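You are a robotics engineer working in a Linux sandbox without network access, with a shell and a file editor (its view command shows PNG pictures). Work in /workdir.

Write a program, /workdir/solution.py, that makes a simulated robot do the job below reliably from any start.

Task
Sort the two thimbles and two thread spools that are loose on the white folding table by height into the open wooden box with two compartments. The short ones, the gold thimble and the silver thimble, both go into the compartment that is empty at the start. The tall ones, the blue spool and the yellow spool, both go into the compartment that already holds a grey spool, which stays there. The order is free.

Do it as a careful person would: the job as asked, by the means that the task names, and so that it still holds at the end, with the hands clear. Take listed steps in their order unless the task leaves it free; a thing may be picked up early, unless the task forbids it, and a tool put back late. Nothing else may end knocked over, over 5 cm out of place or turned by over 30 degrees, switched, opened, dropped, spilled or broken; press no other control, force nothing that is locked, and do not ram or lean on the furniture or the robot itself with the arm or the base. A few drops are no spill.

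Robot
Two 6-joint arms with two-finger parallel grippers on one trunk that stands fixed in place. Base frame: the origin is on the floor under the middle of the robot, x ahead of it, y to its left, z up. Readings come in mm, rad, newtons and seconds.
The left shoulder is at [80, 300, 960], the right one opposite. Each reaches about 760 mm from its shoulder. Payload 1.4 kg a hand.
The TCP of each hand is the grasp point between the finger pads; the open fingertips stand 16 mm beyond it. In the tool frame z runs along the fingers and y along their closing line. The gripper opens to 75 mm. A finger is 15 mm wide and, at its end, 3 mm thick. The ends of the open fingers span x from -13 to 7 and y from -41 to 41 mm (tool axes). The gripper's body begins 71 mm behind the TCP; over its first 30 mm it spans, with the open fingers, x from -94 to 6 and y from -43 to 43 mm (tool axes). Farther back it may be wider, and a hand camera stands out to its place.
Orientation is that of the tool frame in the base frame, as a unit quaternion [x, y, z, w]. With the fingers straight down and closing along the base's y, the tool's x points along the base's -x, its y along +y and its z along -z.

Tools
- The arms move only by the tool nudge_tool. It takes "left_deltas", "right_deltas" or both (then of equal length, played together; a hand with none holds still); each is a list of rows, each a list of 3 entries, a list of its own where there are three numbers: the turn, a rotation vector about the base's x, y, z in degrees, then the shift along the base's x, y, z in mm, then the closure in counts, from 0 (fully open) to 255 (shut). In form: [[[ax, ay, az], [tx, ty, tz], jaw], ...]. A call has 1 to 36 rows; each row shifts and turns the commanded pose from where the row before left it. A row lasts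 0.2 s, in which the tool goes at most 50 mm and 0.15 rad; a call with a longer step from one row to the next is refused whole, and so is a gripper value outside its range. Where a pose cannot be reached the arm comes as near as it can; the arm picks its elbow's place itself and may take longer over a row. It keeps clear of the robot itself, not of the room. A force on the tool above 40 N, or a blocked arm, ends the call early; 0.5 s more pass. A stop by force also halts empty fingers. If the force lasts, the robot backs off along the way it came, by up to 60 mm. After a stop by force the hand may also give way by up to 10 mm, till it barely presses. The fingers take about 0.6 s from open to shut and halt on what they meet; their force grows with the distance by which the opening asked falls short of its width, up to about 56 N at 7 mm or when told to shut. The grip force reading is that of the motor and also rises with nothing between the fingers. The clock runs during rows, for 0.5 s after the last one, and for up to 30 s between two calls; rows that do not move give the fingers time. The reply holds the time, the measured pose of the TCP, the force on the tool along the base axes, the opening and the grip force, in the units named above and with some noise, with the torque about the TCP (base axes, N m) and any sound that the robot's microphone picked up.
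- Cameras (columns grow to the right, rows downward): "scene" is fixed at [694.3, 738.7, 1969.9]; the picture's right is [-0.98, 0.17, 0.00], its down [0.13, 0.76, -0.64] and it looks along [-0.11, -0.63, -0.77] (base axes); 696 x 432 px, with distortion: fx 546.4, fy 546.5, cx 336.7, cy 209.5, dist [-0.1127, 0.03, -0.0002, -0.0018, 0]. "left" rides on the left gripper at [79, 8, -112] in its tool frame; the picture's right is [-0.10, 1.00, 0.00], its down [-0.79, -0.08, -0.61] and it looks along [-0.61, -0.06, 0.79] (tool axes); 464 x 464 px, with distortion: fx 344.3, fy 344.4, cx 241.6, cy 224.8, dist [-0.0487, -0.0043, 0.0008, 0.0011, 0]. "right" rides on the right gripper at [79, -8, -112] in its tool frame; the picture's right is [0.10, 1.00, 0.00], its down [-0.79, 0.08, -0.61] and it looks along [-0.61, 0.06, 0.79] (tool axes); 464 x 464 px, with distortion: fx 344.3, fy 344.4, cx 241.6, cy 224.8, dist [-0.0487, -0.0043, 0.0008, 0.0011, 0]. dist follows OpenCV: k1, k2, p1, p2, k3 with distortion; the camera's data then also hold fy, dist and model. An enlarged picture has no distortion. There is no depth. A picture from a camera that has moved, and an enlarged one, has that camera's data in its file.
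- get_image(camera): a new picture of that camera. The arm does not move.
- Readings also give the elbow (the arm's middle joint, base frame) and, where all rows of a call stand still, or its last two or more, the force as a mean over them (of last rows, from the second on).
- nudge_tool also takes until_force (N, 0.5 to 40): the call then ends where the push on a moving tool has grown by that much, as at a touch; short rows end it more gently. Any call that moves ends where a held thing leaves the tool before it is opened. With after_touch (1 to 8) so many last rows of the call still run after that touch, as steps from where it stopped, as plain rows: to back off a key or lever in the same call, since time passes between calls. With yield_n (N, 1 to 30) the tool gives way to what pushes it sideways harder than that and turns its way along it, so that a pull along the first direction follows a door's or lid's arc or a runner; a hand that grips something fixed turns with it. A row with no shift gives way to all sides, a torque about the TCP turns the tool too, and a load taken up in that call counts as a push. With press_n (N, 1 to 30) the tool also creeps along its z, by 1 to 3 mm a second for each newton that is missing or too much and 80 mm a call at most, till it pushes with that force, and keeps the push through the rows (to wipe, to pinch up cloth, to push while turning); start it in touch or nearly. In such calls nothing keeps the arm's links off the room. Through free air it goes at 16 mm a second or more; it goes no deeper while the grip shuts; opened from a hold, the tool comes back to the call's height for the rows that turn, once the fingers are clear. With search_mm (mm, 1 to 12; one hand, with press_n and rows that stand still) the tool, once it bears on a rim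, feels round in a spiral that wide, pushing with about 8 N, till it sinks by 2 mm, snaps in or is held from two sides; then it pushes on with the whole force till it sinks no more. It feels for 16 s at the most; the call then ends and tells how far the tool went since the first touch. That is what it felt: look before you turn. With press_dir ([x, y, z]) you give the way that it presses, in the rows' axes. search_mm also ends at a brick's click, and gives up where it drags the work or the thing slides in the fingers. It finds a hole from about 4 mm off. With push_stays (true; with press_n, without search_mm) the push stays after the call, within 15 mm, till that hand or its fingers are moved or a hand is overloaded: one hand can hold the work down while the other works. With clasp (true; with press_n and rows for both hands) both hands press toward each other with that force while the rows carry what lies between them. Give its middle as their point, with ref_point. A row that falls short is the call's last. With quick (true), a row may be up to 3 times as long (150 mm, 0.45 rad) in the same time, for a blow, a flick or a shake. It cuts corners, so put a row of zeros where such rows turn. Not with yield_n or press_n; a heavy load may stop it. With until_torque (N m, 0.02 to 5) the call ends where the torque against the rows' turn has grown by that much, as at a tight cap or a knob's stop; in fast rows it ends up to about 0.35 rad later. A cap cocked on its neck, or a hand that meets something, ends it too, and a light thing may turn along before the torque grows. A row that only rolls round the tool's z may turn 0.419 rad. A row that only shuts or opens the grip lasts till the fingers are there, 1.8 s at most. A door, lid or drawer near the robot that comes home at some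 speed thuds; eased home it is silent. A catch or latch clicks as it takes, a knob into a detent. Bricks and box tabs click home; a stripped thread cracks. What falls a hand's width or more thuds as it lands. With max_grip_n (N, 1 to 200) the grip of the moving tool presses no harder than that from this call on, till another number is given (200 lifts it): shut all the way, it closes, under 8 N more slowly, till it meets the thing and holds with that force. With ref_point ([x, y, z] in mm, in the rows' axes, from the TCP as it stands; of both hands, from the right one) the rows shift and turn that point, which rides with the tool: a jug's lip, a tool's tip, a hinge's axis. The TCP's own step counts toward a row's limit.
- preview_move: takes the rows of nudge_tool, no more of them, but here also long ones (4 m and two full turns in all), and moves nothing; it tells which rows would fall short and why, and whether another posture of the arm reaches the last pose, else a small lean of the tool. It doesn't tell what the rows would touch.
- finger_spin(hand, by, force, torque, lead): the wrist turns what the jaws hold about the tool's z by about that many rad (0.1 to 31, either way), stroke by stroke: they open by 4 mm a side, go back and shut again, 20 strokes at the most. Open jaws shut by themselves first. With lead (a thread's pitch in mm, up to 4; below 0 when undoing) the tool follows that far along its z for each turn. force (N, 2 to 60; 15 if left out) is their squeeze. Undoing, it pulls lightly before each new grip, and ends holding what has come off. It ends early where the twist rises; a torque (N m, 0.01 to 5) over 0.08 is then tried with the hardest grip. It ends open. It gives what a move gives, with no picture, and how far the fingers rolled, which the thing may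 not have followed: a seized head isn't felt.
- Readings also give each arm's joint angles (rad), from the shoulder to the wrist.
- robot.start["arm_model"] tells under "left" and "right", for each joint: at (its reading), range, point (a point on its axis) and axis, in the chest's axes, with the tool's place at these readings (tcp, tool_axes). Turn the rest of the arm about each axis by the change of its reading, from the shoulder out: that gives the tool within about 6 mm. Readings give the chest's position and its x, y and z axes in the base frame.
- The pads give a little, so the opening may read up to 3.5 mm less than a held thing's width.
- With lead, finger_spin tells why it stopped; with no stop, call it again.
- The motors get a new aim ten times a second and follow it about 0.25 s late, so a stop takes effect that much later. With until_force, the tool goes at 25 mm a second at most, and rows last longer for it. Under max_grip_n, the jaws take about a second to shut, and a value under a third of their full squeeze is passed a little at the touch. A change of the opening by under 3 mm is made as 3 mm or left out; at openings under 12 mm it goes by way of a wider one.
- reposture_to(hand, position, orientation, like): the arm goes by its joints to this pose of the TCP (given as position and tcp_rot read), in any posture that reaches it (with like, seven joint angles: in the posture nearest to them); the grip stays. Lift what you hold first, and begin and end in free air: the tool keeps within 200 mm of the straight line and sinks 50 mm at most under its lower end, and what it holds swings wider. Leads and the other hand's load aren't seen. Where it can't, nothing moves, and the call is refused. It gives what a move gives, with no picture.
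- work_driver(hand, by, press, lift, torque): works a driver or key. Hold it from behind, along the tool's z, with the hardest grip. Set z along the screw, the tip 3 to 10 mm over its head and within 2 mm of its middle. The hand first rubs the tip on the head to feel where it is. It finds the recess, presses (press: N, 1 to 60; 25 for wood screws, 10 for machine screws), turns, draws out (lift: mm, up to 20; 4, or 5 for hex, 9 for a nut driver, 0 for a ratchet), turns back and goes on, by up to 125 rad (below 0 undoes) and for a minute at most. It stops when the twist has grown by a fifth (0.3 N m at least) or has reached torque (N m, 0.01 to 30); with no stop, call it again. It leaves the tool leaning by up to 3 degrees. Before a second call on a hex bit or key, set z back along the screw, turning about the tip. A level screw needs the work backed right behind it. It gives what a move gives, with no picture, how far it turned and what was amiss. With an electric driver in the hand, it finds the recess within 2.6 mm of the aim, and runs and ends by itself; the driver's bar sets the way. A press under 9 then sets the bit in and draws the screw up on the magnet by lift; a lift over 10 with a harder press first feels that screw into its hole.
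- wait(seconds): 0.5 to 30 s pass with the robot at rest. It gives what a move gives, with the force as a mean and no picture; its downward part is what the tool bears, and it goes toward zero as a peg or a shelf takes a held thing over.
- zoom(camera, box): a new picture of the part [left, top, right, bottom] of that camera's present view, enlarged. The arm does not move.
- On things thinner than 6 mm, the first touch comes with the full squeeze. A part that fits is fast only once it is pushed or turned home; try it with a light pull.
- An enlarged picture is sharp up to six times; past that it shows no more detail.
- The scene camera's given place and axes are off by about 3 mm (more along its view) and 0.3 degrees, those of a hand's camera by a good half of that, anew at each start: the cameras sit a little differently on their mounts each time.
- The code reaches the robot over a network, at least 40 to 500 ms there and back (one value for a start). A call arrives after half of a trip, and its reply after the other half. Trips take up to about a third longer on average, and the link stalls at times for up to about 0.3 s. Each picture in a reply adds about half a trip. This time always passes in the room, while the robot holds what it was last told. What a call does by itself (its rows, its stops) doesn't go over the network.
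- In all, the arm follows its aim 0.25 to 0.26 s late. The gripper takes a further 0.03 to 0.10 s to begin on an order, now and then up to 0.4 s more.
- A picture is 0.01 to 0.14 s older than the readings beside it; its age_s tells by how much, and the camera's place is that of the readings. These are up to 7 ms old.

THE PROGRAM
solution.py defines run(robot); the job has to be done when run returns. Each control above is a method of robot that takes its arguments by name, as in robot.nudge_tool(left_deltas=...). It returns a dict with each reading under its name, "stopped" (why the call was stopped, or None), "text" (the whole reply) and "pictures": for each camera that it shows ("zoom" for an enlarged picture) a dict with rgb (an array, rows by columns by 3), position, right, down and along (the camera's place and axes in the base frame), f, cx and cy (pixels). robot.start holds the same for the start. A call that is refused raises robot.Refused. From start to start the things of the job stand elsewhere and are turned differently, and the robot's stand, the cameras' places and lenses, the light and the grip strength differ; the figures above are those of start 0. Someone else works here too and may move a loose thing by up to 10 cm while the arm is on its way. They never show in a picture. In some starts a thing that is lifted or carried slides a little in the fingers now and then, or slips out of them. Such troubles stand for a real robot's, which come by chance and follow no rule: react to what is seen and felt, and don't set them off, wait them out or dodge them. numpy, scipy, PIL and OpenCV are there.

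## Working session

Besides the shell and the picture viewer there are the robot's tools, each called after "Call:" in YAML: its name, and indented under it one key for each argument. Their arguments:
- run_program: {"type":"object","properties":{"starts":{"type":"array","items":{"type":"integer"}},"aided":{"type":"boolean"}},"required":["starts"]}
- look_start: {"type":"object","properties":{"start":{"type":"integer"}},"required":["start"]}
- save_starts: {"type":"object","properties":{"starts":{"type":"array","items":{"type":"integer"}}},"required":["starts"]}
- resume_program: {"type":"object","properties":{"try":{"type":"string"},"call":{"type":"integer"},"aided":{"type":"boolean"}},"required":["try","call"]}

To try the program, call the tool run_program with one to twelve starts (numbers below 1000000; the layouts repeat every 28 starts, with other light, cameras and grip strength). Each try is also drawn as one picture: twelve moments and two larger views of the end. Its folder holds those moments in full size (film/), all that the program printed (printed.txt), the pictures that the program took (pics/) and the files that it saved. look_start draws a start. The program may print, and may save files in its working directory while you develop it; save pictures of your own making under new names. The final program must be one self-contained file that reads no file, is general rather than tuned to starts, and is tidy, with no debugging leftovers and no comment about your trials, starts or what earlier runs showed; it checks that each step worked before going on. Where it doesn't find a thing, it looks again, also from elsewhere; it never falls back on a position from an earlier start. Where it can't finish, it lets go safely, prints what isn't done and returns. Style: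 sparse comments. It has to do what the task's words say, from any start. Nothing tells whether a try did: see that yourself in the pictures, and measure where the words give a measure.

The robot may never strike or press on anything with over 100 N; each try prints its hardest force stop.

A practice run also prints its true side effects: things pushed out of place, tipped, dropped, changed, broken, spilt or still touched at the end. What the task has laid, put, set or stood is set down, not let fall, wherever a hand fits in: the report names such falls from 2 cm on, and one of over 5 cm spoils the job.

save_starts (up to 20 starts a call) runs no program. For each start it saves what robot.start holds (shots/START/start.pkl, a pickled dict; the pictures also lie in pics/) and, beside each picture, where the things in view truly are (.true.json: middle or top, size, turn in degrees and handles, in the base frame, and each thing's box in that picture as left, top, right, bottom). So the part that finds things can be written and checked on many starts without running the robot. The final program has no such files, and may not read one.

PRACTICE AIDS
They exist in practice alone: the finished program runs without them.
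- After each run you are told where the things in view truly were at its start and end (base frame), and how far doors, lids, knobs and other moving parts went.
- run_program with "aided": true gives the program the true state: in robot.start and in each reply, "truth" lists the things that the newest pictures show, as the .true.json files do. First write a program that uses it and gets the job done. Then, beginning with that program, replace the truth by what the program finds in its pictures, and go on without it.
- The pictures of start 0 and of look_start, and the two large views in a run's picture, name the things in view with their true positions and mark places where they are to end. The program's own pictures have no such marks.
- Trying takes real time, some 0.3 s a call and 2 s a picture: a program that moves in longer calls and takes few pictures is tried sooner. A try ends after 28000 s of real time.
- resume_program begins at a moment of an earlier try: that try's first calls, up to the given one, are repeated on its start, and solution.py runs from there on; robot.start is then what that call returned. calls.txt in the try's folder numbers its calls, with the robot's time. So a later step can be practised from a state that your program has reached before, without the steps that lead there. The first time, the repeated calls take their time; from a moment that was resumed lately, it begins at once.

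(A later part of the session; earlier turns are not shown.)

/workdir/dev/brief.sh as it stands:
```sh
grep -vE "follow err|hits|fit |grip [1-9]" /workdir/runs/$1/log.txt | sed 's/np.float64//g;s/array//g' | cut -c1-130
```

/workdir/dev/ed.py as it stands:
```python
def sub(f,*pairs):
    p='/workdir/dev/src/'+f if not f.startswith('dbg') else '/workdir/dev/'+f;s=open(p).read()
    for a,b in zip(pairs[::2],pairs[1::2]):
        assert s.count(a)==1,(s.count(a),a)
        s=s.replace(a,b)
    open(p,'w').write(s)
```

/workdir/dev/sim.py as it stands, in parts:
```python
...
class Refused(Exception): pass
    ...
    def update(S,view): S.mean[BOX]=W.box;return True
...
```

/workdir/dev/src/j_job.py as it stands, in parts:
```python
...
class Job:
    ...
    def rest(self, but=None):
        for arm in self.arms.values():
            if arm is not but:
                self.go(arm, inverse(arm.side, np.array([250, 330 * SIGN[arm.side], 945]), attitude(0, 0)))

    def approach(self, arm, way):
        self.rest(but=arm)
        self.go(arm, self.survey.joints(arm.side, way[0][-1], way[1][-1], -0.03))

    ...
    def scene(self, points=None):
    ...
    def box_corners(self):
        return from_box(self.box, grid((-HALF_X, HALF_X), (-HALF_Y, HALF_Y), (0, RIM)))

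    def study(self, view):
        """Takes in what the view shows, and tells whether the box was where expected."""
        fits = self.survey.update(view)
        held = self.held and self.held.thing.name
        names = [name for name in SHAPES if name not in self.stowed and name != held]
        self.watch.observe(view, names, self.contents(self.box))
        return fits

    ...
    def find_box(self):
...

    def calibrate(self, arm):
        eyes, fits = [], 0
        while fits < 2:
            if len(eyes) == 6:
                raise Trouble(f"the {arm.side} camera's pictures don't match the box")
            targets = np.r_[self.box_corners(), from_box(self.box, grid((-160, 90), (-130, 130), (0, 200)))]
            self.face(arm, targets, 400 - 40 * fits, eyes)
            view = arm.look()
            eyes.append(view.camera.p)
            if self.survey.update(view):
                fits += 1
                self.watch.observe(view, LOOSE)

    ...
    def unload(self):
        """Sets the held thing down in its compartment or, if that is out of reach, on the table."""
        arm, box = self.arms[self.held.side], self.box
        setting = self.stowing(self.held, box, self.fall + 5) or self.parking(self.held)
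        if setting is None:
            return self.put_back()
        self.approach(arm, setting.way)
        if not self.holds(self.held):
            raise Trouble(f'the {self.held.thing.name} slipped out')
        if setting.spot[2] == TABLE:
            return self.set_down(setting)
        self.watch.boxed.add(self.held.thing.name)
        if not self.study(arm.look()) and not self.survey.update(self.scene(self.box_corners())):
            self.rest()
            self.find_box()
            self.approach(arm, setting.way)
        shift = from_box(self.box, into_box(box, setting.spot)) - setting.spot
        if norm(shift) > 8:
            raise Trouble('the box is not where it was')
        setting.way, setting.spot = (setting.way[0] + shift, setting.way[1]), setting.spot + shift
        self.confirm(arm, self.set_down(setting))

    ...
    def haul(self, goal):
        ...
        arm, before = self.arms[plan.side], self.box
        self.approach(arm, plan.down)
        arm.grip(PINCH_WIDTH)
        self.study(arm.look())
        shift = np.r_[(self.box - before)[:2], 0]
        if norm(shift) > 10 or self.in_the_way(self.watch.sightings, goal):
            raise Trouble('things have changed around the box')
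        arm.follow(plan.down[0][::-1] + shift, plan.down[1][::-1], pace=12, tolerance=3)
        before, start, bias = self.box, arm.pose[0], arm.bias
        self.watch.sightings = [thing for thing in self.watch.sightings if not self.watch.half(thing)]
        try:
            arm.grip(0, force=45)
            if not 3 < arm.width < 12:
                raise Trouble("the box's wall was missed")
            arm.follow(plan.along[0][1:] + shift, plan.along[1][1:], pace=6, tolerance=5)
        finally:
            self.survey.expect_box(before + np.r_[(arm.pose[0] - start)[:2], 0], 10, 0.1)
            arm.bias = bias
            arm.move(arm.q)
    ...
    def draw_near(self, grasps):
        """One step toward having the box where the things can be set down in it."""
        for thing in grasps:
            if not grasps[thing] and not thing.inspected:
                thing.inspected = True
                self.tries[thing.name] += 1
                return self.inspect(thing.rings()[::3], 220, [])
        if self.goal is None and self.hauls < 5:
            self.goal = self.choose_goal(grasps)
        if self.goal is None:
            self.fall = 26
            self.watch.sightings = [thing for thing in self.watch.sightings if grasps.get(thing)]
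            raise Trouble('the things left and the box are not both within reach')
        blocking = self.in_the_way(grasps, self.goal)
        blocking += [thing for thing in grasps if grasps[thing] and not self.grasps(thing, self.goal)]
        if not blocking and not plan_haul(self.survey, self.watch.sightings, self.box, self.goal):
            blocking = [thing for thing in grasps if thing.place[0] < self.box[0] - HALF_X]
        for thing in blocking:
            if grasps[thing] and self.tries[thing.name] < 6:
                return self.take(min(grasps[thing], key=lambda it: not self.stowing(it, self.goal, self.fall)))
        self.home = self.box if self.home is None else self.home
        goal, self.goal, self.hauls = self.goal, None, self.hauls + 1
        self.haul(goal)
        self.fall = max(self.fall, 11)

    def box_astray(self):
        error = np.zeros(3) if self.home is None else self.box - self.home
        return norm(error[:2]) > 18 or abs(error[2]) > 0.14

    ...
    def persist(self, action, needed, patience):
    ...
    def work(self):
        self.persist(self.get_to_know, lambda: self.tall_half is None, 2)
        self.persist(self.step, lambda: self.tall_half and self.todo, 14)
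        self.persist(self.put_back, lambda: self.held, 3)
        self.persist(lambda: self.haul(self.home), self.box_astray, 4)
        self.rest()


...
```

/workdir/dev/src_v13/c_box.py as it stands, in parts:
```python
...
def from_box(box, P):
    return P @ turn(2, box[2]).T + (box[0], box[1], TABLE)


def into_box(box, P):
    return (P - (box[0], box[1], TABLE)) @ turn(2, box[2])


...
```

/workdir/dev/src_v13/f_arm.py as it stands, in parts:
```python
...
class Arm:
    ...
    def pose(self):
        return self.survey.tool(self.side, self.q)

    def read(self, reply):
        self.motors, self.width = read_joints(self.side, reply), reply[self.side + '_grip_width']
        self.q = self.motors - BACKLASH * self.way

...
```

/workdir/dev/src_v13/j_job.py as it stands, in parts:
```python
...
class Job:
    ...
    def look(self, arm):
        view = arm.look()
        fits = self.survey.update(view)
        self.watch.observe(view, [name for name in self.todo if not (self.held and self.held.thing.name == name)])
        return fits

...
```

Call:
run_program:
  starts: [76,79,80,82,83,92]
  aided: true

```text
start 76: the program ran to its end; ended at 416 s after 187 calls; force stops 0; side effects: none; picture: runs/019_start76/film.png
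truly, at the start (base frame, mm): thimble middle [672.0, 358.0, 851.0], turned -31.0 degrees; mending box left half top [700.0, 202.0, 846.0], turned 90.0 degrees; thread spool middle [565.0, 72.0, 862.0], turned 138.0 degrees; mending box right half top [700.0, 74.0, 846.0], turned 90.0 degrees; thimble middle [538.0, 230.0, 851.0], turned -114.0 degrees; thread spool middle [580.0, -62.0, 862.0], turned 21.0 degrees; bandanna middle [635.0, 492.0, 841.0], its own corners [[743.0, 397.0, 841.0], [732.0, 594.0, 841.0], [534.0, 583.0, 841.0], [545.0, 386.0, 841.0]], 100% lying open; pillow slip middle [717.0, -320.0, 841.0], its own corners [[901.0, -459.0, 841.0], [903.0, -196.0, 841.0], [541.0, -187.0, 841.0], [538.0, -450.0, 843.0]], 100% lying open; mending box middle [700.0, 138.0, 882.0], turned -90.0 degrees; folding table odd sock drawer middle [685.0, -450.0, 734.0], slid to 0.0 (shut 0.0, open 320.0); thread spool middle [733.0, 97.0, 868.0], turned -93.0 degrees; folding table mending drawer middle [685.0, 50.0, 734.0], slid to 0.0 (shut 0.0, open 320.0); folding table clothespin drawer middle [685.0, 550.0, 734.0], slid to 0.0 (shut 0.0, open 320.0); mending box left lid middle [785.0, 204.0, 1002.0], turned to 94.0 degrees (shut 0.0, open 94.0)
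truly, at the end (base frame, mm): thimble middle [724.0, 216.0, 857.0], turned -26.0 degrees; mending box left half top [714.0, 202.0, 846.0], turned 89.0 degrees; thread spool middle [745.0, 58.0, 861.0], turned 107.0 degrees; mending box right half top [711.0, 74.0, 846.0], turned 89.0 degrees; thimble middle [741.0, 181.0, 857.0], turned -125.0 degrees; thread spool middle [693.0, 74.0, 861.0], turned 176.0 degrees; bandanna middle [635.0, 492.0, 841.0], its own corners [[743.0, 397.0, 841.0], [732.0, 594.0, 841.0], [534.0, 583.0, 841.0], [545.0, 386.0, 841.0]], 100% lying open
truly, parts that move: folding table odd sock drawer slides from 0 (shut) to 320 (open) mm: 0 at the start, 0 to 0 on the way, 0 at the end; folding table mending drawer slides from 0 (shut) to 320 (open) mm: 0 at the start, 0 to 0 on the way, 0 at the end; folding table clothespin drawer slides from 0 (shut) to 320 (open) mm: 0 at the start, 0 to 0 on the way, 0 at the end; mending box left lid turns from 0 (shut) to 94 (open) degrees: 94 at the start, 92.6 to 94 on the way, 92.7 at the end; mending box right lid turns from 0 (shut) to 94 (open) degrees: 94 at the start, 92.6 to 94 on the way, 92.7 at the end; spray bottle trigger turns from 0 (shut) to 20 (open) degrees: -0 at the start, -0 to -0 on the way, -0 at the end
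Trouble: injected
Trouble: injected

start 79: the program ran to its end; ended at 310 s after 139 calls; force stops 0; side effects: none; picture: runs/019_start79/film.png
truly, at the start (base frame, mm): thimble middle [564.0, 222.0, 851.0], turned 177.0 degrees; mending box left half top [700.0, 109.0, 846.0], turned 90.0 degrees; thread spool middle [533.0, -108.0, 862.0], turned -13.0 degrees; mending box right half top [700.0, -19.0, 846.0], turned 90.0 degrees; thimble middle [505.0, 136.0, 851.0], turned 150.0 degrees; thread spool middle [631.0, -231.0, 862.0], turned -5.0 degrees; bandanna middle [635.0, 392.0, 841.0], its own corners [[743.0, 297.0, 841.0], [732.0, 494.0, 841.0], [534.0, 483.0, 841.0], [545.0, 286.0, 841.0]], 100% lying open; pillow slip middle [717.0, -420.0, 841.0], its own corners [[901.0, -559.0, 841.0], [903.0, -296.0, 841.0], [541.0, -287.0, 841.0], [538.0, -550.0, 843.0]], 100% lying open; folding table clothespin drawer middle [685.0, 450.0, 734.0], slid to 0.0 (shut 0.0, open 320.0); mending box middle [700.0, 45.0, 882.0], turned -90.0 degrees; folding table odd sock drawer middle [685.0, -550.0, 734.0], slid to 0.0 (shut 0.0, open 320.0); washcloth middle [636.0, 632.0, 843.0], its own corners [[747.0, 518.0, 843.0], [752.0, 736.0, 843.0], [533.0, 742.0, 843.0], [527.0, 524.0, 844.0]], 100% lying open; folding table mending drawer middle [685.0, -50.0, 734.0], slid to 0.0 (shut 0.0, open 320.0); mending box left lid middle [785.0, 111.0, 1002.0], turned to 94.0 degrees (shut 0.0, open 94.0); thread spool middle [733.0, 4.0, 868.0], turned -93.0 degrees
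truly, at the end (base frame, mm): thimble middle [759.0, 73.0, 854.0], turned -37.0 degrees; mending box left half top [701.0, 101.0, 846.0], turned 88.0 degrees; thread spool middle [697.0, -54.0, 868.0], turned -147.0 degrees; mending box right half top [696.0, -27.0, 846.0], turned 88.0 degrees; thimble middle [724.0, 86.0, 857.0], turned 160.0 degrees; thread spool middle [685.0, -10.0, 868.0], turned -7.0 degrees; bandanna middle [635.0, 392.0, 841.0], its own corners [[743.0, 297.0, 841.0], [732.0, 494.0, 841.0], [534.0, 483.0, 841.0], [545.0, 286.0, 841.0]], 100% lying open
truly, parts that move: folding table clothespin drawer slides from 0 (shut) to 320 (open) mm: 0 at the start, 0 to 0 on the way, 0 at the end; folding table odd sock drawer slides from 0 (shut) to 320 (open) mm: 0 at the start, 0 to 0 on the way, 0 at the end; folding table mending drawer slides from 0 (shut) to 320 (open) mm: 0 at the start, 0 to 0 on the way, 0 at the end; mending box left lid turns from 0 (shut) to 94 (open) degrees: 94 at the start, 94 to 94 on the way, 94 at the end; mending box right lid turns from 0 (shut) to 94 (open) degrees: 94 at the start, 94 to 94 on the way, 94 at the end
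Trouble: injected
Trouble: injected

start 80: the program ran to its end; ended at 587 s after 219 calls; force stops 0; side effects: thimble on the floor; picture: runs/019_start80/film.png
truly, at the start (base frame, mm): thimble middle [614.0, 231.0, 851.0], turned 48.0 degrees; mending box left half top [690.0, 64.0, 846.0], turned 90.0 degrees; thread spool middle [556.0, -114.0, 862.0], turned 159.0 degrees; thimble middle [575.0, 156.0, 851.0], turned -151.0 degrees; thread spool middle [602.0, -200.0, 862.0], turned -2.0 degrees; bandanna middle [685.0, 392.0, 841.0], its own corners [[793.0, 297.0, 841.0], [782.0, 494.0, 841.0], [584.0, 483.0, 841.0], [595.0, 286.0, 841.0]], 100% lying open; pillow slip middle [767.0, -420.0, 841.0], its own corners [[951.0, -559.0, 841.0], [953.0, -296.0, 841.0], [591.0, -287.0, 841.0], [588.0, -550.0, 843.0]], 100% lying open; folding table clothespin drawer middle [735.0, 450.0, 734.0], slid to 0.0 (shut 0.0, open 320.0); mending box middle [690.0, 0.0, 882.0], turned -90.0 degrees; thread spool middle [723.0, -41.0, 868.0], turned -93.0 degrees; washcloth middle [686.0, 632.0, 843.0], its own corners [[797.0, 518.0, 843.0], [802.0, 736.0, 843.0], [583.0, 742.0, 843.0], [577.0, 524.0, 844.0]], 100% lying open; folding table odd sock drawer middle [735.0, -550.0, 734.0], slid to 0.0 (shut 0.0, open 320.0); folding table mending drawer middle [735.0, -50.0, 734.0], slid to 0.0 (shut 0.0, open 320.0)
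truly, at the end (base frame, mm): thimble middle [709.0, 51.0, 857.0], turned 52.0 degrees; mending box left half top [687.0, 68.0, 846.0], turned 91.0 degrees; thread spool middle [664.0, -56.0, 868.0], turned 140.0 degrees; thimble middle [416.0, 227.0, 8.0], turned -111.0 degrees; thread spool middle [701.0, -74.0, 868.0], turned -12.0 degrees
truly, parts that move: folding table clothespin drawer slides from 0 (shut) to 320 (open) mm: 0 at the start, 0 to 0 on the way, 0 at the end; folding table odd sock drawer slides from 0 (shut) to 320 (open) mm: 0 at the start, 0 to 0 on the way, 0 at the end; folding table mending drawer slides from 0 (shut) to 320 (open) mm: 0 at the start, 0 to 0 on the way, 0 at the end; mending box left lid turns from 0 (shut) to 94 (open) degrees: 94 at the start, 94 to 94 on the way, 94 at the end; mending box right lid turns from 0 (shut) to 94 (open) degrees: 94 at the start, 94 to 94 on the way, 94 at the end; spray bottle trigger turns from 0 (shut) to 20 (open) degrees: -0 at the start, -0 to -0 on the way, -0 at the end
Trouble: injected
Trouble: the silver thimble is not where it was
Trouble: nothing more was found
Trouble: nothing more was found
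Trouble: nothing more was found
Trouble: nothing more was found
Trouble: nothing more was found
Trouble: nothing more was found
Trouble: nothing more was found
Trouble: nothing more was found
Trouble: nothing more was found
Trouble: nothing more was found
Trouble: nothing more was found
Trouble: nothing more was found
Not done: the silver thimble is not in its compartment.

start 82: the program ran to its end; ended at 356 s after 149 calls; force stops 0; side effects: none; picture: runs/019_start82/film.png
truly, at the start (base frame, mm): thimble middle [590.0, 288.0, 851.0], turned -80.0 degrees; thread spool middle [514.0, -51.0, 862.0], turned 6.0 degrees; thimble middle [529.0, 189.0, 851.0], turned 87.0 degrees; thread spool middle [577.0, -163.0, 862.0], turned -50.0 degrees; bandanna middle [635.0, 442.0, 841.0], its own corners [[743.0, 347.0, 841.0], [732.0, 544.0, 841.0], [534.0, 533.0, 841.0], [545.0, 336.0, 841.0]], 100% lying open; pillow slip middle [717.0, -370.0, 841.0], its own corners [[901.0, -509.0, 841.0], [903.0, -246.0, 841.0], [541.0, -237.0, 841.0], [538.0, -500.0, 843.0]], 100% lying open; mending box middle [641.0, 50.0, 882.0], turned -90.0 degrees; folding table odd sock drawer middle [685.0, -500.0, 734.0], slid to 0.0 (shut 0.0, open 320.0); folding table clothespin drawer middle [685.0, 500.0, 734.0], slid to 0.0 (shut 0.0, open 320.0); mending box left lid middle [726.0, 116.0, 1002.0], turned to 94.0 degrees (shut 0.0, open 94.0); thread spool middle [674.0, 9.0, 868.0], turned -93.0 degrees; folding table mending drawer middle [685.0, 0.0, 734.0], slid to 0.0 (shut 0.0, open 320.0)
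truly, at the end (base frame, mm): thimble middle [671.0, 115.0, 857.0], turned -85.0 degrees; mending box left half top [641.0, 114.0, 846.0], turned 90.0 degrees; thread spool middle [669.0, -36.0, 868.0], turned 11.0 degrees; thimble middle [644.0, 104.0, 854.0], turned 92.0 degrees; thread spool middle [624.0, -14.0, 868.0], turned -55.0 degrees; bandanna middle [634.0, 436.0, 841.0], its own corners [[744.0, 344.0, 841.0], [729.0, 540.0, 841.0], [531.0, 525.0, 841.0], [547.0, 328.0, 841.0]], 100% lying open
truly, parts that move: folding table odd sock drawer slides from 0 (shut) to 320 (open) mm: 0 at the start, 0 to 0 on the way, 0 at the end; folding table clothespin drawer slides from 0 (shut) to 320 (open) mm: 0 at the start, 0 to 0 on the way, 0 at the end; mending box left lid turns from 0 (shut) to 94 (open) degrees: 94 at the start, 94 to 94 on the way, 94 at the end; folding table mending drawer slides from 0 (shut) to 320 (open) mm: 0 at the start, 0 to 0 on the way, 0 at the end; mending box right lid turns from 0 (shut) to 94 (open) degrees: 94 at the start, 94 to 94 on the way, 94 at the end
Trouble: the silver thimble is not where it was
Trouble: injected
Trouble: injected

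start 83: the program ran to its end; ended at 435 s after 175 calls; force stops 0; side effects: none; picture: runs/019_start83/film.png
truly, at the start (base frame, mm): thimble middle [608.0, 325.0, 851.0], turned 59.0 degrees; thread spool middle [531.0, 59.0, 862.0], turned 24.0 degrees; thimble middle [542.0, 192.0, 851.0], turned 126.0 degrees; thread spool middle [588.0, -161.0, 862.0], turned -45.0 degrees; bandanna middle [635.0, 492.0, 841.0], its own corners [[743.0, 397.0, 841.0], [732.0, 594.0, 841.0], [534.0, 583.0, 841.0], [545.0, 386.0, 841.0]], 100% lying open; pillow slip middle [717.0, -320.0, 841.0], its own corners [[901.0, -459.0, 841.0], [903.0, -196.0, 841.0], [541.0, -187.0, 841.0], [538.0, -450.0, 843.0]], 100% lying open; mending box middle [662.0, 100.0, 882.0], turned -90.0 degrees; folding table odd sock drawer middle [685.0, -450.0, 734.0], slid to 0.0 (shut 0.0, open 320.0); thread spool middle [695.0, 59.0, 868.0], turned -93.0 degrees; mending box left lid middle [747.0, 166.0, 1002.0], turned to 94.0 degrees (shut 0.0, open 94.0); folding table mending drawer middle [685.0, 50.0, 734.0], slid to 0.0 (shut 0.0, open 320.0); folding table clothespin drawer middle [685.0, 550.0, 734.0], slid to 0.0 (shut 0.0, open 320.0)
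truly, at the end (base frame, mm): thread spool middle [688.0, 15.0, 868.0], turned 36.0 degrees; mending box right half top [662.0, 36.0, 846.0], turned 90.0 degrees; thimble middle [647.0, 179.0, 854.0], turned 71.0 degrees; thread spool middle [650.0, 31.0, 868.0], turned -7.0 degrees; bandanna middle [635.0, 492.0, 841.0], its own corners [[743.0, 397.0, 841.0], [732.0, 594.0, 841.0], [534.0, 583.0, 841.0], [545.0, 386.0, 841.0]], 100% lying open
truly, parts that move: folding table odd sock drawer slides from 0 (shut) to 320 (open) mm: 0 at the start, 0 to 0 on the way, 0 at the end; mending box left lid turns from 0 (shut) to 94 (open) degrees: 94 at the start, 94 to 94 on the way, 94 at the end; folding table mending drawer slides from 0 (shut) to 320 (open) mm: 0 at the start, 0 to 0 on the way, 0 at the end; folding table clothespin drawer slides from 0 (shut) to 320 (open) mm: 0 at the start, 0 to 0 on the way, 0 at the end; mending box right lid turns from 0 (shut) to 94 (open) degrees: 94 at the start, 94 to 94 on the way, 94 at the end
Trouble: injected
Trouble: injected
Trouble: the blue spool is not where it was

start 92: the program ran to its end; ended at 298 s after 132 calls; force stops 0; side effects: none; picture: runs/019_start92/film.png
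truly, at the start (base frame, mm): thimble middle [573.0, 266.0, 851.0], turned 173.0 degrees; mending box left half top [648.0, 164.0, 846.0], turned 90.0 degrees; thread spool middle [539.0, -25.0, 862.0], turned 5.0 degrees; mending box right half top [648.0, 36.0, 846.0], turned 90.0 degrees; thimble middle [530.0, 123.0, 851.0], turned -38.0 degrees; thread spool middle [568.0, -124.0, 862.0], turned 49.0 degrees; bandanna middle [635.0, 492.0, 841.0], its own corners [[743.0, 397.0, 841.0], [732.0, 594.0, 841.0], [534.0, 583.0, 841.0], [545.0, 386.0, 841.0]], 100% lying open; mending box middle [648.0, 100.0, 882.0], turned -90.0 degrees; pillow slip middle [717.0, -320.0, 841.0], its own corners [[901.0, -459.0, 841.0], [903.0, -196.0, 841.0], [541.0, -187.0, 841.0], [538.0, -450.0, 843.0]], 100% lying open; folding table odd sock drawer middle [685.0, -450.0, 734.0], slid to 0.0 (shut 0.0, open 320.0); thread spool middle [681.0, 59.0, 868.0], turned -93.0 degrees; mending box left lid middle [733.0, 166.0, 1002.0], turned to 94.0 degrees (shut 0.0, open 94.0); folding table mending drawer middle [685.0, 50.0, 734.0], slid to 0.0 (shut 0.0, open 320.0); folding table clothespin drawer middle [685.0, 550.0, 734.0], slid to 0.0 (shut 0.0, open 320.0); mending box right lid middle [733.0, 34.0, 1002.0], turned to 94.0 degrees (shut 0.0, open 94.0)
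truly, at the end (base frame, mm): thimble middle [640.0, 174.0, 857.0], turned -132.0 degrees; mending box left half top [648.0, 164.0, 846.0], turned 90.0 degrees; thread spool middle [690.0, 13.0, 868.0], turned -13.0 degrees; mending box right half top [648.0, 36.0, 846.0], turned 90.0 degrees; thimble middle [672.0, 158.0, 854.0], turned 94.0 degrees; thread spool middle [663.0, 40.0, 868.0], turned 85.0 degrees; bandanna middle [635.0, 492.0, 841.0], its own corners [[743.0, 397.0, 841.0], [732.0, 594.0, 841.0], [534.0, 583.0, 841.0], [545.0, 386.0, 841.0]], 100% lying open
truly, parts that move: folding table odd sock drawer slides from 0 (shut) to 320 (open) mm: 0 at the start, 0 to 0 on the way, 0 at the end; mending box left lid turns from 0 (shut) to 94 (open) degrees: 94 at the start, 94 to 94 on the way, 94 at the end; folding table mending drawer slides from 0 (shut) to 320 (open) mm: 0 at the start, 0 to 0 on the way, 0 at the end; folding table clothespin drawer slides from 0 (shut) to 320 (open) mm: 0 at the start, 0 to 0 on the way, 0 at the end; mending box right lid turns from 0 (shut) to 94 (open) degrees: 94 at the start, 94 to 94 on the way, 94 at the end
Trouble: injected
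Trouble: injected
```

```bash
cd /workdir/dev; for s in 76 79 80 82 83 92; do echo == $s; sh brief.sh 019_start$s | grep -v "find_box\|nothing more\|injected" | awk '/inspect/{n++; if(n>3) next} !/inspect/{n=0} {print}' | cut -c1-100; done
```

```text
== 76
#13 t29 (49) scan
#18 t34 (63) stow grey[733  95] 0.77
  goal [670.1 167.7  -0. ]
#18 t34 (68) haul [670.1 167.7  -0. ]
  #23 grip 0 -> 8.0 at [671.1 135.1 913.2]
#34 t79 (152) take left silv[538 230] 0.63 tilt40 w44
  #41 grip 0 -> 16.0 at [534.3 230.4 862.5]
#42 t96 (178) unload
  setting ('fall', (6.0), ([12., 42.,  6.]), ([666.7, 199.7, 846. ]), 'tilt 40')
#50 t112 (209) inspect    
#52 t116 (216) stow silv[680 204] 0.00
#52 t116 (216) take left gold[674 358] 0.91 tilt40 w45
  #59 grip 0 -> 15.2 at [668.8 358.4 862.6]
#60 t134 (244) unload
  setting ('fall', (6.0), ([ 6., 78.,  6.]), ([661.7, 235.8, 846. ]), 'tilt 40')
#70 t150 (275) inspect    
#72 t154 (282) inspect    
#74 t158 (287) stow gold[666 236] 0.00
#74 t158 (288) take left blue[565  72] 0.62 tilt50 w56
  #83 grip 0 -> 29.3 at [559.   72.4 885.7]
#84 t180 (319) unload
  setting ('fall', (1.0), ([ 24., -90.,   6.]), ([677.5,  68.3, 846. ]), 'tilt 56')
  DROP unload blue spool at [651.2  79.2 993. ] width 0.0
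#92 t198 (346) stow blue[687  79]L16 0.51
#92 t198 (346) take left yell[580 -61] 0.58 tilt44 w56
  #102 grip 0 -> 30.0 at [575.9 -57.6 882.7]
#103 t221 (377) unload
  setting ('fall', (1.0), ([-12., -54.,   6.]), ([642. , 104.9, 846. ]), 'tilt 44')
  DROP unload yellow spool at [595.2  20.4 983.8] width 0.8
#111 t236 (401) scan
#114 t236 (407) inspect   
#116 t246 (417) inspect   
  goal [604.9  48.8  -0. ]
#119 t257 (434) take right yell[658  -5]L107 0.51 tilt56 w75
  #127 grip 0 -> 52.1 at [646.  -13.7 859.8]
#128 t277 (463) unload
  setting None
  setting ('fall', (1.0), ([   1.1, -319.5,    0. ]), ([ 650., -160.,  840.]), 'tilt 56')
#134 t290 (487) haul [604.9  48.8  -0. ]
  #140 grip 0 -> 8.0 at [620.5 157.5 909.4]
#148 t328 (557) take right yell[ 650 -160]L59 0.00 tilt42 w74
  #155 grip 0 -> 44.5 at [ 646.4 -155.9  863.5]
#156 t347 (588) unload
  setting ('fall', (6.0), ([-18., -66.,   6.]), ([579.6, -15.9, 846. ]), 'tilt 32')
#167 t365 (621) inspect    
#169 t370 (629) stow yell[580 -14]L86 0.00
#169 t370 (629) haul [700.1 137.7  -0. ]
  #176 grip 0 -> 8.0 at [574.9  50.4 912.3]
== 79
#13 t28 (47) scan
#18 t33 (62) stow grey[734   4] 0.73
  goal [630.4  -4.    0. ]
#18 t33 (80) take right blue[ 534 -107] 0.56 tilt40 w56
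  #25 grip 0 -> 29.0 at [ 528.7 -108.6  880.6]
#26 t69 (128) unload
  setting None
  setting ('fall', (1.0), ([-125. , -220.8,    0. ]), ([ 575., -175.,  840.]), 'tilt 40')
#33 t80 (153) haul [630.4  -4.    0. ]
  #39 grip 0 -> 7.9 at [681.4  45.4 914.5]
#49 t121 (235) take left silv[506 137] 0.55 tilt40 w45
  #56 grip 0 -> 16.3 at [503.4 138.4 861.9]
#57 t138 (262) unload
  setting ('fall', (6.0), ([18., 48.,  6.]), ([648.9,  56.8, 846. ]), 'tilt 44')
#65 t155 (292) inspect    
#67 t158 (298) stow silv[655  59] 0.00
#67 t158 (298) take left gold[566 223] 0.89 tilt40 w44
  #78 grip 0 -> 15.8 at [561.  227.3 863.5]
#79 t179 (329) unload
  setting ('fall', (6.0), ([-0., 54.,  6.]), ([630.8,  62.3, 846. ]), 'tilt 40')
  DROP unload gold thimble at [604.4  61.5 978.2] width 0.0
#87 t195 (354) stow gold[689  48]L105 0.68
#87 t195 (355) take right blue[ 576 -176] 0.00 tilt40 w56
  #94 grip 0 -> 29.0 at [ 571.4 -174.1  880.8]
#95 t212 (381) unload
  setting ('fall', (1.0), ([  6., -78.,   6.]), ([642.6, -69.5, 846. ]), 'tilt 44')
  DROP unload blue spool at [615.7 -67.2 988.1] width 0.0
#103 t229 (406) stow blue[638 -83] 0.84
#103 t229 (407) take right yell[ 631 -229] 0.56 tilt40 w56
  #110 grip 0 -> 29.7 at [ 627.4 -229.1  881.6]
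#111 t245 (431) unload
  setting ('fall', (1.0), ([-12., -48.,   6.]), ([623.3, -40.3, 846. ]), 'tilt 40')
#121 t262 (462) inspect    
#123 t268 (471) stow yell[624 -41] 0.00
#123 t268 (471) haul [700.1  45.8  -0. ]
  #129 grip 0 -> 7.9 at [615.1   4.9 913.3]
== 80
#13 t29 (49) scan
#18 t34 (63) stow grey[725 -43] 0.74
  goal [630.8  -0.2   0. ]
#18 t34 (70) take right blue[ 556 -116] 0.68 tilt40 w56
  #25 grip 0 -> 29.3 at [ 551.6 -117.8  881.5]
#26 t59 (106) unload
  setting None
  setting ('fall', (1.0), ([ -10. , -248.7,    0. ]), ([ 680., -250.,  840.]), 'tilt 40')
#33 t72 (134) haul [630.8  -0.2   0. ]
  #38 grip 0 -> 7.9 at [676.4  -0.9 911.6]
#47 t106 (207) take left silv[577 154] 0.69 tilt42 w44
  #57 grip 0 -> 16.6 at [575.1 162.6 863.7]
  DROP take silver thimble at [573.6 163.5 920.4] width 0.0
#65 t142 (267) scan
#68 t142 (294) inspect   
#70 t158 (306) inspect   
#72 t166 (319) inspect   
#91 t234 (432) scan
#94 t234 (454) inspect   
#96 t250 (465) inspect   
#98 t261 (482) inspect   
#117 t317 (580) scan
#120 t317 (604) inspect   
#122 t334 (615) inspect   
#124 t341 (625) inspect   
#126 t345 (633) take left silv[516 -64] 0.64 tilt40 w44
  TROUBLE the silver thimble is not where it was
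#129 t355 (648) inspect   
#131 t362 (659) inspect   
#133 t367 (670) inspect   
#144 t406 (735) take left gold[615 230] 0.85 tilt40 w44
  #152 grip 0 -> 15.8 at [613.3 231.9 863.6]
#153 t432 (782) unload
  setting ('fall', (1.0), ([18., 48.,  6.]), ([649.3,  41.5, 846. ]), 'tilt 44')
#161 t446 (814) inspect    
#163 t450 (822) stow gold[653  39] 0.00
#163 t450 (822) take right yell[ 600 -202] 0.65 tilt40 w56
  #171 grip 0 -> 29.9 at [ 597.3 -200.9  881.4]
#172 t478 (873) unload
  setting ('fall', (1.0), ([  6., -78.,   6.]), ([635.8, -84.2, 846. ]), 'tilt 48')
#182 t494 (907) inspect    
#184 t499 (918) stow yell[639 -84] 0.00
#184 t499 (919) take right blue[ 682 -250] 0.00 tilt40 w56
  #192 grip 0 -> 29.4 at [ 675.  -249.5  880.9]
#193 t524 (965) unload
  setting ('fall', (6.0), ([-24., -60.,   6.]), ([606.1, -65.9, 846. ]), 'tilt 36')
#201 t540 (1000) inspect    
#203 t546 (1013) stow blue[604 -66] 0.00
#203 t546 (1013) haul [690.   -1.3  -0. ]
  #208 grip 0 -> 7.9 at [616.7  -5.4 915.2]
== 82
#13 t31 (53) scan
#18 t38 (70) stow grey[674  10] 0.93
#18 t38 (70) take left silv[529 189] 0.68 tilt40 w44
  TROUBLE the silver thimble is not where it was
#24 t54 (92) take left silv[510 245] 0.74 tilt40 w44
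  #33 grip 0 -> 15.9 at [507.2 244.8 862.7]
  DROP take silver thimble at [504.5 244.3 933.3] width 0.0
#41 t84 (144) scan
#44 t84 (172) take left silv[537 343] 0.58 tilt40 w45
  #52 grip 0 -> 16.6 at [533.1 341.7 862.6]
  DROP take silver thimble at [531.9 337.2 902.6] width 0.0
#61 t137 (247) scan
#64 t137 (276) inspect   
#66 t157 (290) take left gold[591 289] 0.90 tilt40 w45
  #74 grip 0 -> 16.3 at [586.6 286.4 862.8]
#75 t184 (331) unload
  setting ('fall', (6.0), ([30., 66.,  6.]), ([671.1, 116.5, 846. ]), 'tilt 40')
#83 t200 (357) inspect    
#85 t202 (363) stow gold[675 116] 0.00
#85 t202 (364) take left blue[514 -50] 0.54 tilt40 w56
  #94 grip 0 -> 29.5 at [508.7 -47.9 881.3]
#95 t226 (400) unload
  setting ('fall', (1.0), ([ 24., -84.,   6.]), ([664.8, -33. , 846. ]), 'tilt 52')
#105 t243 (430) inspect    
#107 t247 (438) stow blue[669 -32] 0.00
#107 t247 (438) take right yell[ 577 -162] 0.45 tilt40 w56
  #115 grip 0 -> 29.5 at [ 572.1 -162.7  883.2]
#116 t277 (486) unload
  setting ('fall', (1.0), ([-12., -66.,   6.]), ([628. , -16.7, 846. ]), 'tilt 40')
#125 t293 (516) inspect    
#127 t298 (525) stow yell[628 -18] 0.00
#127 t298 (525) take left silv[594 335]L157 0.52 tilt38 w45
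  #136 grip 0 -> 17.6 at [589.2 337.  860.1]
#137 t329 (591) unload
  setting ('fall', (6.0), ([ 0., 54.,  6.]), ([640.5, 103.3, 846. ]), 'tilt 36')
#146 t346 (622) inspect    
#148 t348 (627) stow silv[643 104]L176 0.00
== 83
#13 t30 (50) scan
#18 t35 (65) stow grey[694  64] 0.92
#18 t35 (66) take left silv[541 195] 0.67 tilt40 w44
  #25 grip 0 -> 15.5 at [539.  197.  862.9]
#26 t54 (96) unload
  setting ('fall', (6.0), ([24., 60.,  6.]), ([686.4, 163.4, 846. ]), 'tilt 40')
  DROP unload silver thimble at [644.3 179.9 985.7] width 0.0
#34 t68 (124) scan
#37 t68 (149) inspect   
#39 t89 (165) inspect   
#41 t97 (179) inspect   
#60 t152 (280) scan
#63 t152 (307) inspect   
#65 t172 (319) inspect   
#67 t179 (330) inspect   
#83 t227 (408) take left gold[610 327] 0.81 tilt40 w45
  #91 grip 0 -> 15.8 at [608.4 328.8 863.2]
#92 t256 (452) unload
  setting ('fall', (6.0), ([24., 60.,  6.]), ([687.1, 162. , 846. ]), 'tilt 40')
  DROP unload gold thimble at [644.2 266.5 960.4] width 0.0
#100 t269 (475) scan
#103 t269 (502) inspect   
#105 t290 (516) inspect   
#107 t296 (528) take left gold[724 267] 0.91 tilt56 w45
  #114 grip 0 -> 16.6 at [711.5 268.3 860.4]
#115 t318 (563) unload
  setting ('fall', (1.0), ([24., 60.,  6.]), ([686.9, 162. , 846. ]), 'tilt 40')
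#123 t333 (591) inspect    
#125 t337 (600) stow gold[674 157] 0.00
#125 t337 (600) stow silv[650 179]L345 0.48
#125 t337 (600) take left blue[532  62] 0.66 tilt40 w56
  TROUBLE the blue spool is not where it was
#132 t352 (622) take left blue[522 128] 0.71 tilt40 w56
  #141 grip 0 -> 29.9 at [519.5 129.9 882.6]
#142 t367 (646) unload
  setting ('fall', (1.0), ([ 24., -84.,   6.]), ([686.4,  18.1, 846. ]), 'tilt 52')
#151 t381 (672) inspect    
#153 t388 (682) stow blue[688  17] 0.00
#153 t388 (683) take left yell[ 589 -159] 0.61 tilt54 w56
  #161 grip 0 -> 28.8 at [ 582.4 -153.5  876.8]
#162 t408 (713) unload
  setting ('fall', (1.0), ([ -6., -66.,   6.]), ([656.5,  36.1, 846. ]), 'tilt 44')
#172 t423 (747) inspect    
#174 t429 (758) stow yell[651  34] 0.00
== 92
#13 t31 (51) scan
#18 t36 (67) stow grey[680  57] 0.92
#18 t36 (68) take left silv[529 123] 0.68 tilt40 w45
  #25 grip 0 -> 15.7 at [527.3 123.2 864.2]
  DROP take silver thimble at [526.1 124.2 930.7] width 0.0
#33 t70 (122) take left silv[497 188]L295 0.69 tilt40 w45
  #41 grip 0 -> 17.0 at [497.1 193.3 859.7]
  DROP take silver thimble at [494.4 195.8 915.2] width 0.0
#49 t106 (183) take left silv[488 206]L292 0.78 tilt38 w47
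  #56 grip 0 -> 17.0 at [487.8 212.4 859.9]
#57 t130 (221) unload
  setting ('fall', (6.0), ([18., 54.,  6.]), ([665.4, 154.9, 846. ]), 'tilt 40')
#66 t147 (255) inspect    
#68 t152 (265) inspect    
#71 t164 (284) inspect    
#73 t169 (291) stow silv[666 155]L326 0.00
#73 t169 (291) take left gold[573 267] 0.57 tilt40 w44
  #80 grip 0 -> 17.3 at [571.3 270.8 859.2]
#81 t186 (317) unload
  setting ('fall', (6.0), ([-12.,  66.,   6.]), ([635.8, 167. , 846. ]), 'tilt 32')
#90 t205 (350) inspect    
#92 t208 (357) stow gold[642 173] 0.00
#92 t208 (358) take left blue[538 -25] 0.54 tilt40 w56
  #99 grip 0 -> 30.1 at [533.7 -25.9 881. ]
#100 t227 (384) unload
  setting ('fall', (6.0), ([ 30., -90.,   6.]), ([677.4,  10.8, 846. ]), 'tilt 56')
#108 t243 (412) inspect    
#110 t247 (418) stow blue[685  14] 0.00
#110 t247 (419) take left yell[ 566 -123] 0.59 tilt48 w56
  #117 grip 0 -> 30.1 at [ 562.4 -116.6  877.4]
#118 t265 (444) unload
  setting ('fall', (6.0), ([ -0., -72.,   6.]), ([647.4,  28.8, 846. ]), 'tilt 48')
#129 t284 (478) inspect    
#131 t291 (490) stow yell[661  36] 0.00
```

```bash
cd /workdir/dev; cp -r src src_v19; python - <<'E'
from ed import sub
sub('j_job.py',
"""    def calibrate(self, arm):
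""",
"""    def check_box(self, arm, way):
        \"\"\"Looks at the box from the top of a way, and gives its pose.\"\"\"
        if not self.study(arm.look()) and not self.survey.update(self.scene(self.box_corners())):
            self.rest()
            self.find_box()
            self.approach(arm, way)
        return self.box

    def calibrate(self, arm):
""",
"""        if not self.study(arm.look()) and not self.survey.update(self.scene(self.box_corners())):
            self.rest()
            self.find_box()
            self.approach(arm, setting.way)
        shift = from_box(self.box, into_box(box, setting.spot)) - setting.spot
""",
"""        shift = from_box(self.check_box(arm, setting.way), into_box(box, setting.spot)) - setting.spot
""",
"""        self.study(arm.look())
        shift = np.r_[(self.box - before)[:2], 0]
""",
"""        shift = np.r_[(self.check_box(arm, plan.down) - before)[:2], 0]
""",
"""        before, start, bias = self.box, arm.pose[0], arm.bias
""",
"""        before, start, bias = self.box, arm.pose[0], arm.bias
        self.home = before if self.home is None else self.home
""",
"""        self.home = self.box if self.home is None else self.home
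        goal, self.goal""",
"""        goal, self.goal""",
"""        self.persist(self.step, lambda: self.tall_half and self.todo, 14)
""",
"""        self.persist(self.step, lambda: self.tall_half and (self.held or any(map(self.find, self.todo))), 14)
""",
"""        self.persist(lambda: self.haul(self.home), self.box_astray, 4)
""",
"""        self.persist(lambda: self.haul(self.home), lambda: self.box_astray() and not self.held, 4)
""")
E
cat sim.py | head -120; grep -h -A1 "haul" ../runs/01[789]*/log.txt | grep -c fit; for f in ../runs/01[789]*/log.txt; do awk '/ haul /{h=1;next} h&&/fit/{print $3,$4,$5;h=0}' $f; done | awk '{print $2}' | sort | uniq -c
```

```text
import sys
from env import *
LAY[21]['box']=[760,100];LAY[22]['box']=[780,50]
CL=pickle.load(open('cloths.pkl','rb'))
class Refused(Exception): pass
def simulate(s,seed=0,move=0.,slip=0.,verbose=False):
    rng=np.random.default_rng(seed+1000*s)
    st=pickle.load(open(f'/workdir/shots/{s}/start.pkl','rb'))
    robot=types.SimpleNamespace(start=st,Refused=Refused)
    W=types.SimpleNamespace(box=np.array([*LAY[s%28]['box'],0.]),held=None,log=[],minclear=99,moved=rng.random()>move,slipped=rng.random()>slip,t=0)
    W.things={FULL[k]:Thing(FULL[k],(*p[:2],TABLE)) for k,p in named(s).items()}
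    W.things[GREY]=Thing(GREY,from_box(W.box,np.array([33,-41,FLOOR])));W.things[GREY].length=44
    home=W.box.copy();say=W.log.append
    def free_spot(t,near,lo,hi,gap):
        for _ in range(500):
            a=rng.uniform(0,6.3);p=np.r_[near[:2]+rng.uniform(lo,hi)*np.array([np.cos(a),np.sin(a)]),TABLE]
            if p[0]>490 and gap_to_box(W.box,p)>t.spread+gap and min(norm((p-foot(x))[:2]) for x in SIGN)<712 and p[0]<W.box[0]+60 and all(norm(p-o.place)>t.spread+o.spread+gap for o in W.things.values() if o is not t): return p
    def mv(arm,*ps,pace=30):
        path=np.array([arm.q,*ps]);dense=np.concatenate([np.linspace(a,b,int(travel(arm.side,a,b)/8)+2) for a,b in zip(path,path[1:])])
        W.t+=1+travel(arm.side,path[:-1],path[1:]).sum()/pace*.26
        p0=arm.pose[0];arm.q=arm.motors=path[-1]
        if W.held==('box',arm.side):
            new=W.box+np.r_[(arm.pose[0]-p0)[:2],0]
            for t in W.things.values():
                if compartment(into_box(W.box,t.place)): t.place=from_box(new,into_box(W.box,t.place))
                elif min(gap_to_box(b,t.place) for b in np.linspace(W.box,new,9))<t.radius: say('PUSHED '+t.name)
            for n,c in CL[s%28].items():
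                if gap_to_box(new,np.c_[np.concatenate([line(a,b,10) for a,b in zip(c,np.roll(c,1,0))]),].dot(np.eye(2,3))).min()<3: say('CLOTH')
            W.box=new;return
        mine=W.held[0] if W.held and W.held[1]==arm.side else None
        c=Room(W.box,[t for n,t in W.things.items() if n!=mine and n!=W.target]).clearance(hand(arm.side,max(arm.width,20))[::2],*arm.survey.tool(arm.side,dense)).min()
        if c<0.5: say('CLOSE%.0f'%c)
        if mine and not W.slipped and rng.random()<.08:
            W.slipped=True;t=W.things[mine];p=arm.pose[0];t.heading=rng.uniform(0,6.3)
            t.place=from_box(W.box,np.clip(into_box(W.box,p),(-45,-100,FLOOR),(45,100,FLOOR))) if compartment(into_box(W.box,p)) else free_spot(t,p,0,150,0)
            if t.place is None: t.place=free_spot(t,p,0,350,0)
            say('slip %s->%s'%(mine[:4],t.place[:2].round()));W.held=None;arm.width=0
    def grip(arm,width,force=20):
        p,R=arm.pose;W.t+=1.5
        if width==0:
            arm.width=0
            if force>40: W.held=('box',arm.side);arm.width=7.9;return
            for n,t in W.things.items():
                if norm(t.centre-p-R@PAD)<20: W.held=(n,arm.side);arm.width=np.ptp(t.rings()@R[:,1])-1;W.rel=(t.place-p)@R;W.R=R
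            return
        if W.held and W.held[1]==arm.side and W.held[0]!='box':
            t=W.things[W.held[0]];q=p+R@W.rel;z=TABLE+FLOOR*abs(compartment(into_box(W.box,q)))
            say('%s f%.0f l%.0f'%('in' if z>TABLE else 'park%s'%q[:2].round().astype(int),q[2]-z,np.degrees(np.arccos(min((R@W.R.T)[2,2],1)))));t.place=np.r_[q[:2],z]
            if t.heading is not None: t.heading+=Rotation.from_matrix(R@W.R.T).as_euler('xyz')[2]
        if W.held and W.held[1]==arm.side: W.held=None
        arm.width=width
    def update(S,view): S.mean[BOX]=W.box;return True
    def observe(w,view,names,st=()):
        W.t+=1
        if W.target and not W.moved and view.side and rng.random()<.25 and not W.held and not compartment(into_box(W.box,W.things[W.target].place)):
            t=W.things[W.target];p=free_spot(t,t.place,60,100,8);W.moved=True
            if p is not None: t.place=p;say('moved %s->%s'%(t.name[:4],p[:2].round()))
        for n in names:
            t=W.things[n];o=w.best(n)
            if o and norm(o.place-t.place)<12: o.weight=1;continue
            w.forget(n);w.sightings.append(Thing(n,t.place,t.heading))
    tv=View(st['pictures']['scene'],W.box)
    dummy=lambda side:types.SimpleNamespace(side=side,camera=types.SimpleNamespace(p=np.zeros(3)))
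    Arm.move=mv;Arm.grip=grip;Arm.look=lambda a:dummy(a.side);Survey.update=update;Watch.observe=observe
    class J(Job):
        def scene(j,points=None): return tv
        def find_box(j): j.survey.mean[BOX]=W.box
        def calibrate(j,arm): pass
        def take(j,g):
            W.target=g.thing.name;say('%s:%s'%(g.side[0].upper(),g.thing.name[:4]));Job.take(j,g)
        def haul(j,goal): W.target=None;say('haul%s'%goal[:2].round().astype(int));Job.haul(j,goal)
    W.target=None
    import builtins
    globals()['print']=lambda *a:say('['+' '.join(map(str,a))[9:]+']')
    import env;env.print=globals()['print']
    job=J(robot);t0=time.time()
    try: job.work()
    except Trouble as e: say('GIVEUP %s'%e)
    ok=all(compartment(into_box(W.box,t.place))==(1 if t.shape is THIMBLE else -1) for t in W.things.values()) and norm(W.box-home)<20
    out=[k if n==1 else '%s x%d'%(k,n) for k,n in ((k,len(list(g))) for k,g in itertools.groupby(W.log))]
    builtins.print(s,'OK' if ok else 'FAIL','cpu%.0f t%.0f'%(time.time()-t0,W.t),' '.join(out),flush=True)
if __name__=='__main__':
    for s in eval(sys.argv[1]): simulate(s,*map(eval,sys.argv[2:]))
0
     38 True
```

```bash
cd /workdir/dev; export OMP_NUM_THREADS=1; (timeout 570 python sim.py 'range(0,28,2)' 7 1. 1. > a.txt 2>&1 & timeout 570 python sim.py 'range(1,28,2)' 7 1. 1. > b.txt 2>&1; wait); cat a.txt b.txt | awk '{print $1,$2,$3}' | tr '\n' ';'; echo; grep -hE "FAIL|CLOSE|PUSH|CLOTH|GIVEUP|Error|Trace" a.txt b.txt | cut -c1-700
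```

```text
0 OK cpu22;2 OK cpu24;4 OK cpu18;6 OK cpu12;8 OK cpu8;10 OK cpu21;12 OK cpu20;14 OK cpu12;16 OK cpu18;18 OK cpu12;20 OK cpu8;22 OK cpu10;24 OK cpu10;26 OK cpu7;1 OK cpu24;3 OK cpu42;5 OK cpu25;7 OK cpu8;9 OK cpu18;11 OK cpu8;13 OK cpu25;15 OK cpu20;17 OK cpu24;19 OK cpu7;21 OK cpu8;23 OK cpu19;25 OK cpu8;27 OK cpu8;
```

```bash
cd /workdir/dev; cat src/*.py > /tmp/all.py; awk 'length>120{print FILENAME": "FNR": "length}' src/*.py; python -m pyflakes /tmp/all.py 2>&1 | head; python - <<'E'
import re,collections
s=open('/tmp/all.py').read()
c=collections.Counter(re.findall(r'[A-Za-z_]\w*',s))
defs=set(re.findall(r'def (\w+)',s))|set(re.findall(r'\b[A-Z_]{3,}\b',s))|set(re.findall(r'self\.(\w+)',s))
print([d for d in defs if c[d]<2])
E
grep -n "\.fall\b\|fall=" src/*.py | cut -c1-150
```

```text
src/d_survey.py: 34: 131
src/e_things.py: 165: 122
src/e_things.py: 187: 145
src/g_room.py: 32: 122
src/h_plan.py: 26: 121
src/h_plan.py: 48: 122
src/h_plan.py: 135: 124
src/i_watch.py: 16: 123
python3.13: No module named pyflakes
['BORDER_REPLICATE', 'INTER_LINEAR']
src/h_plan.py:99:            return SimpleNamespace(way=way, spot=spots[spot[k]], fall=fall[k], width=girth + 8)
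src/j_job.py:22:        self.fall, self.hauls = 6, 0
src/j_job.py:314:        setting = self.stowing(self.held, box, self.fall + 5) or self.parking(self.held)
src/j_job.py:364:            return any(self.stowing(grasp, goal + (5, 0, 0), self.fall) for grasp in grasps[thing])
src/j_job.py:416:            self.fall = 26
src/j_job.py:425:                return self.take(min(grasps[thing], key=lambda it: not self.stowing(it, self.goal, self.fall)))
src/j_job.py:428:        self.fall = max(self.fall, 11)
src/j_job.py:449:                if self.stowing(grasp, self.box, self.fall):
```

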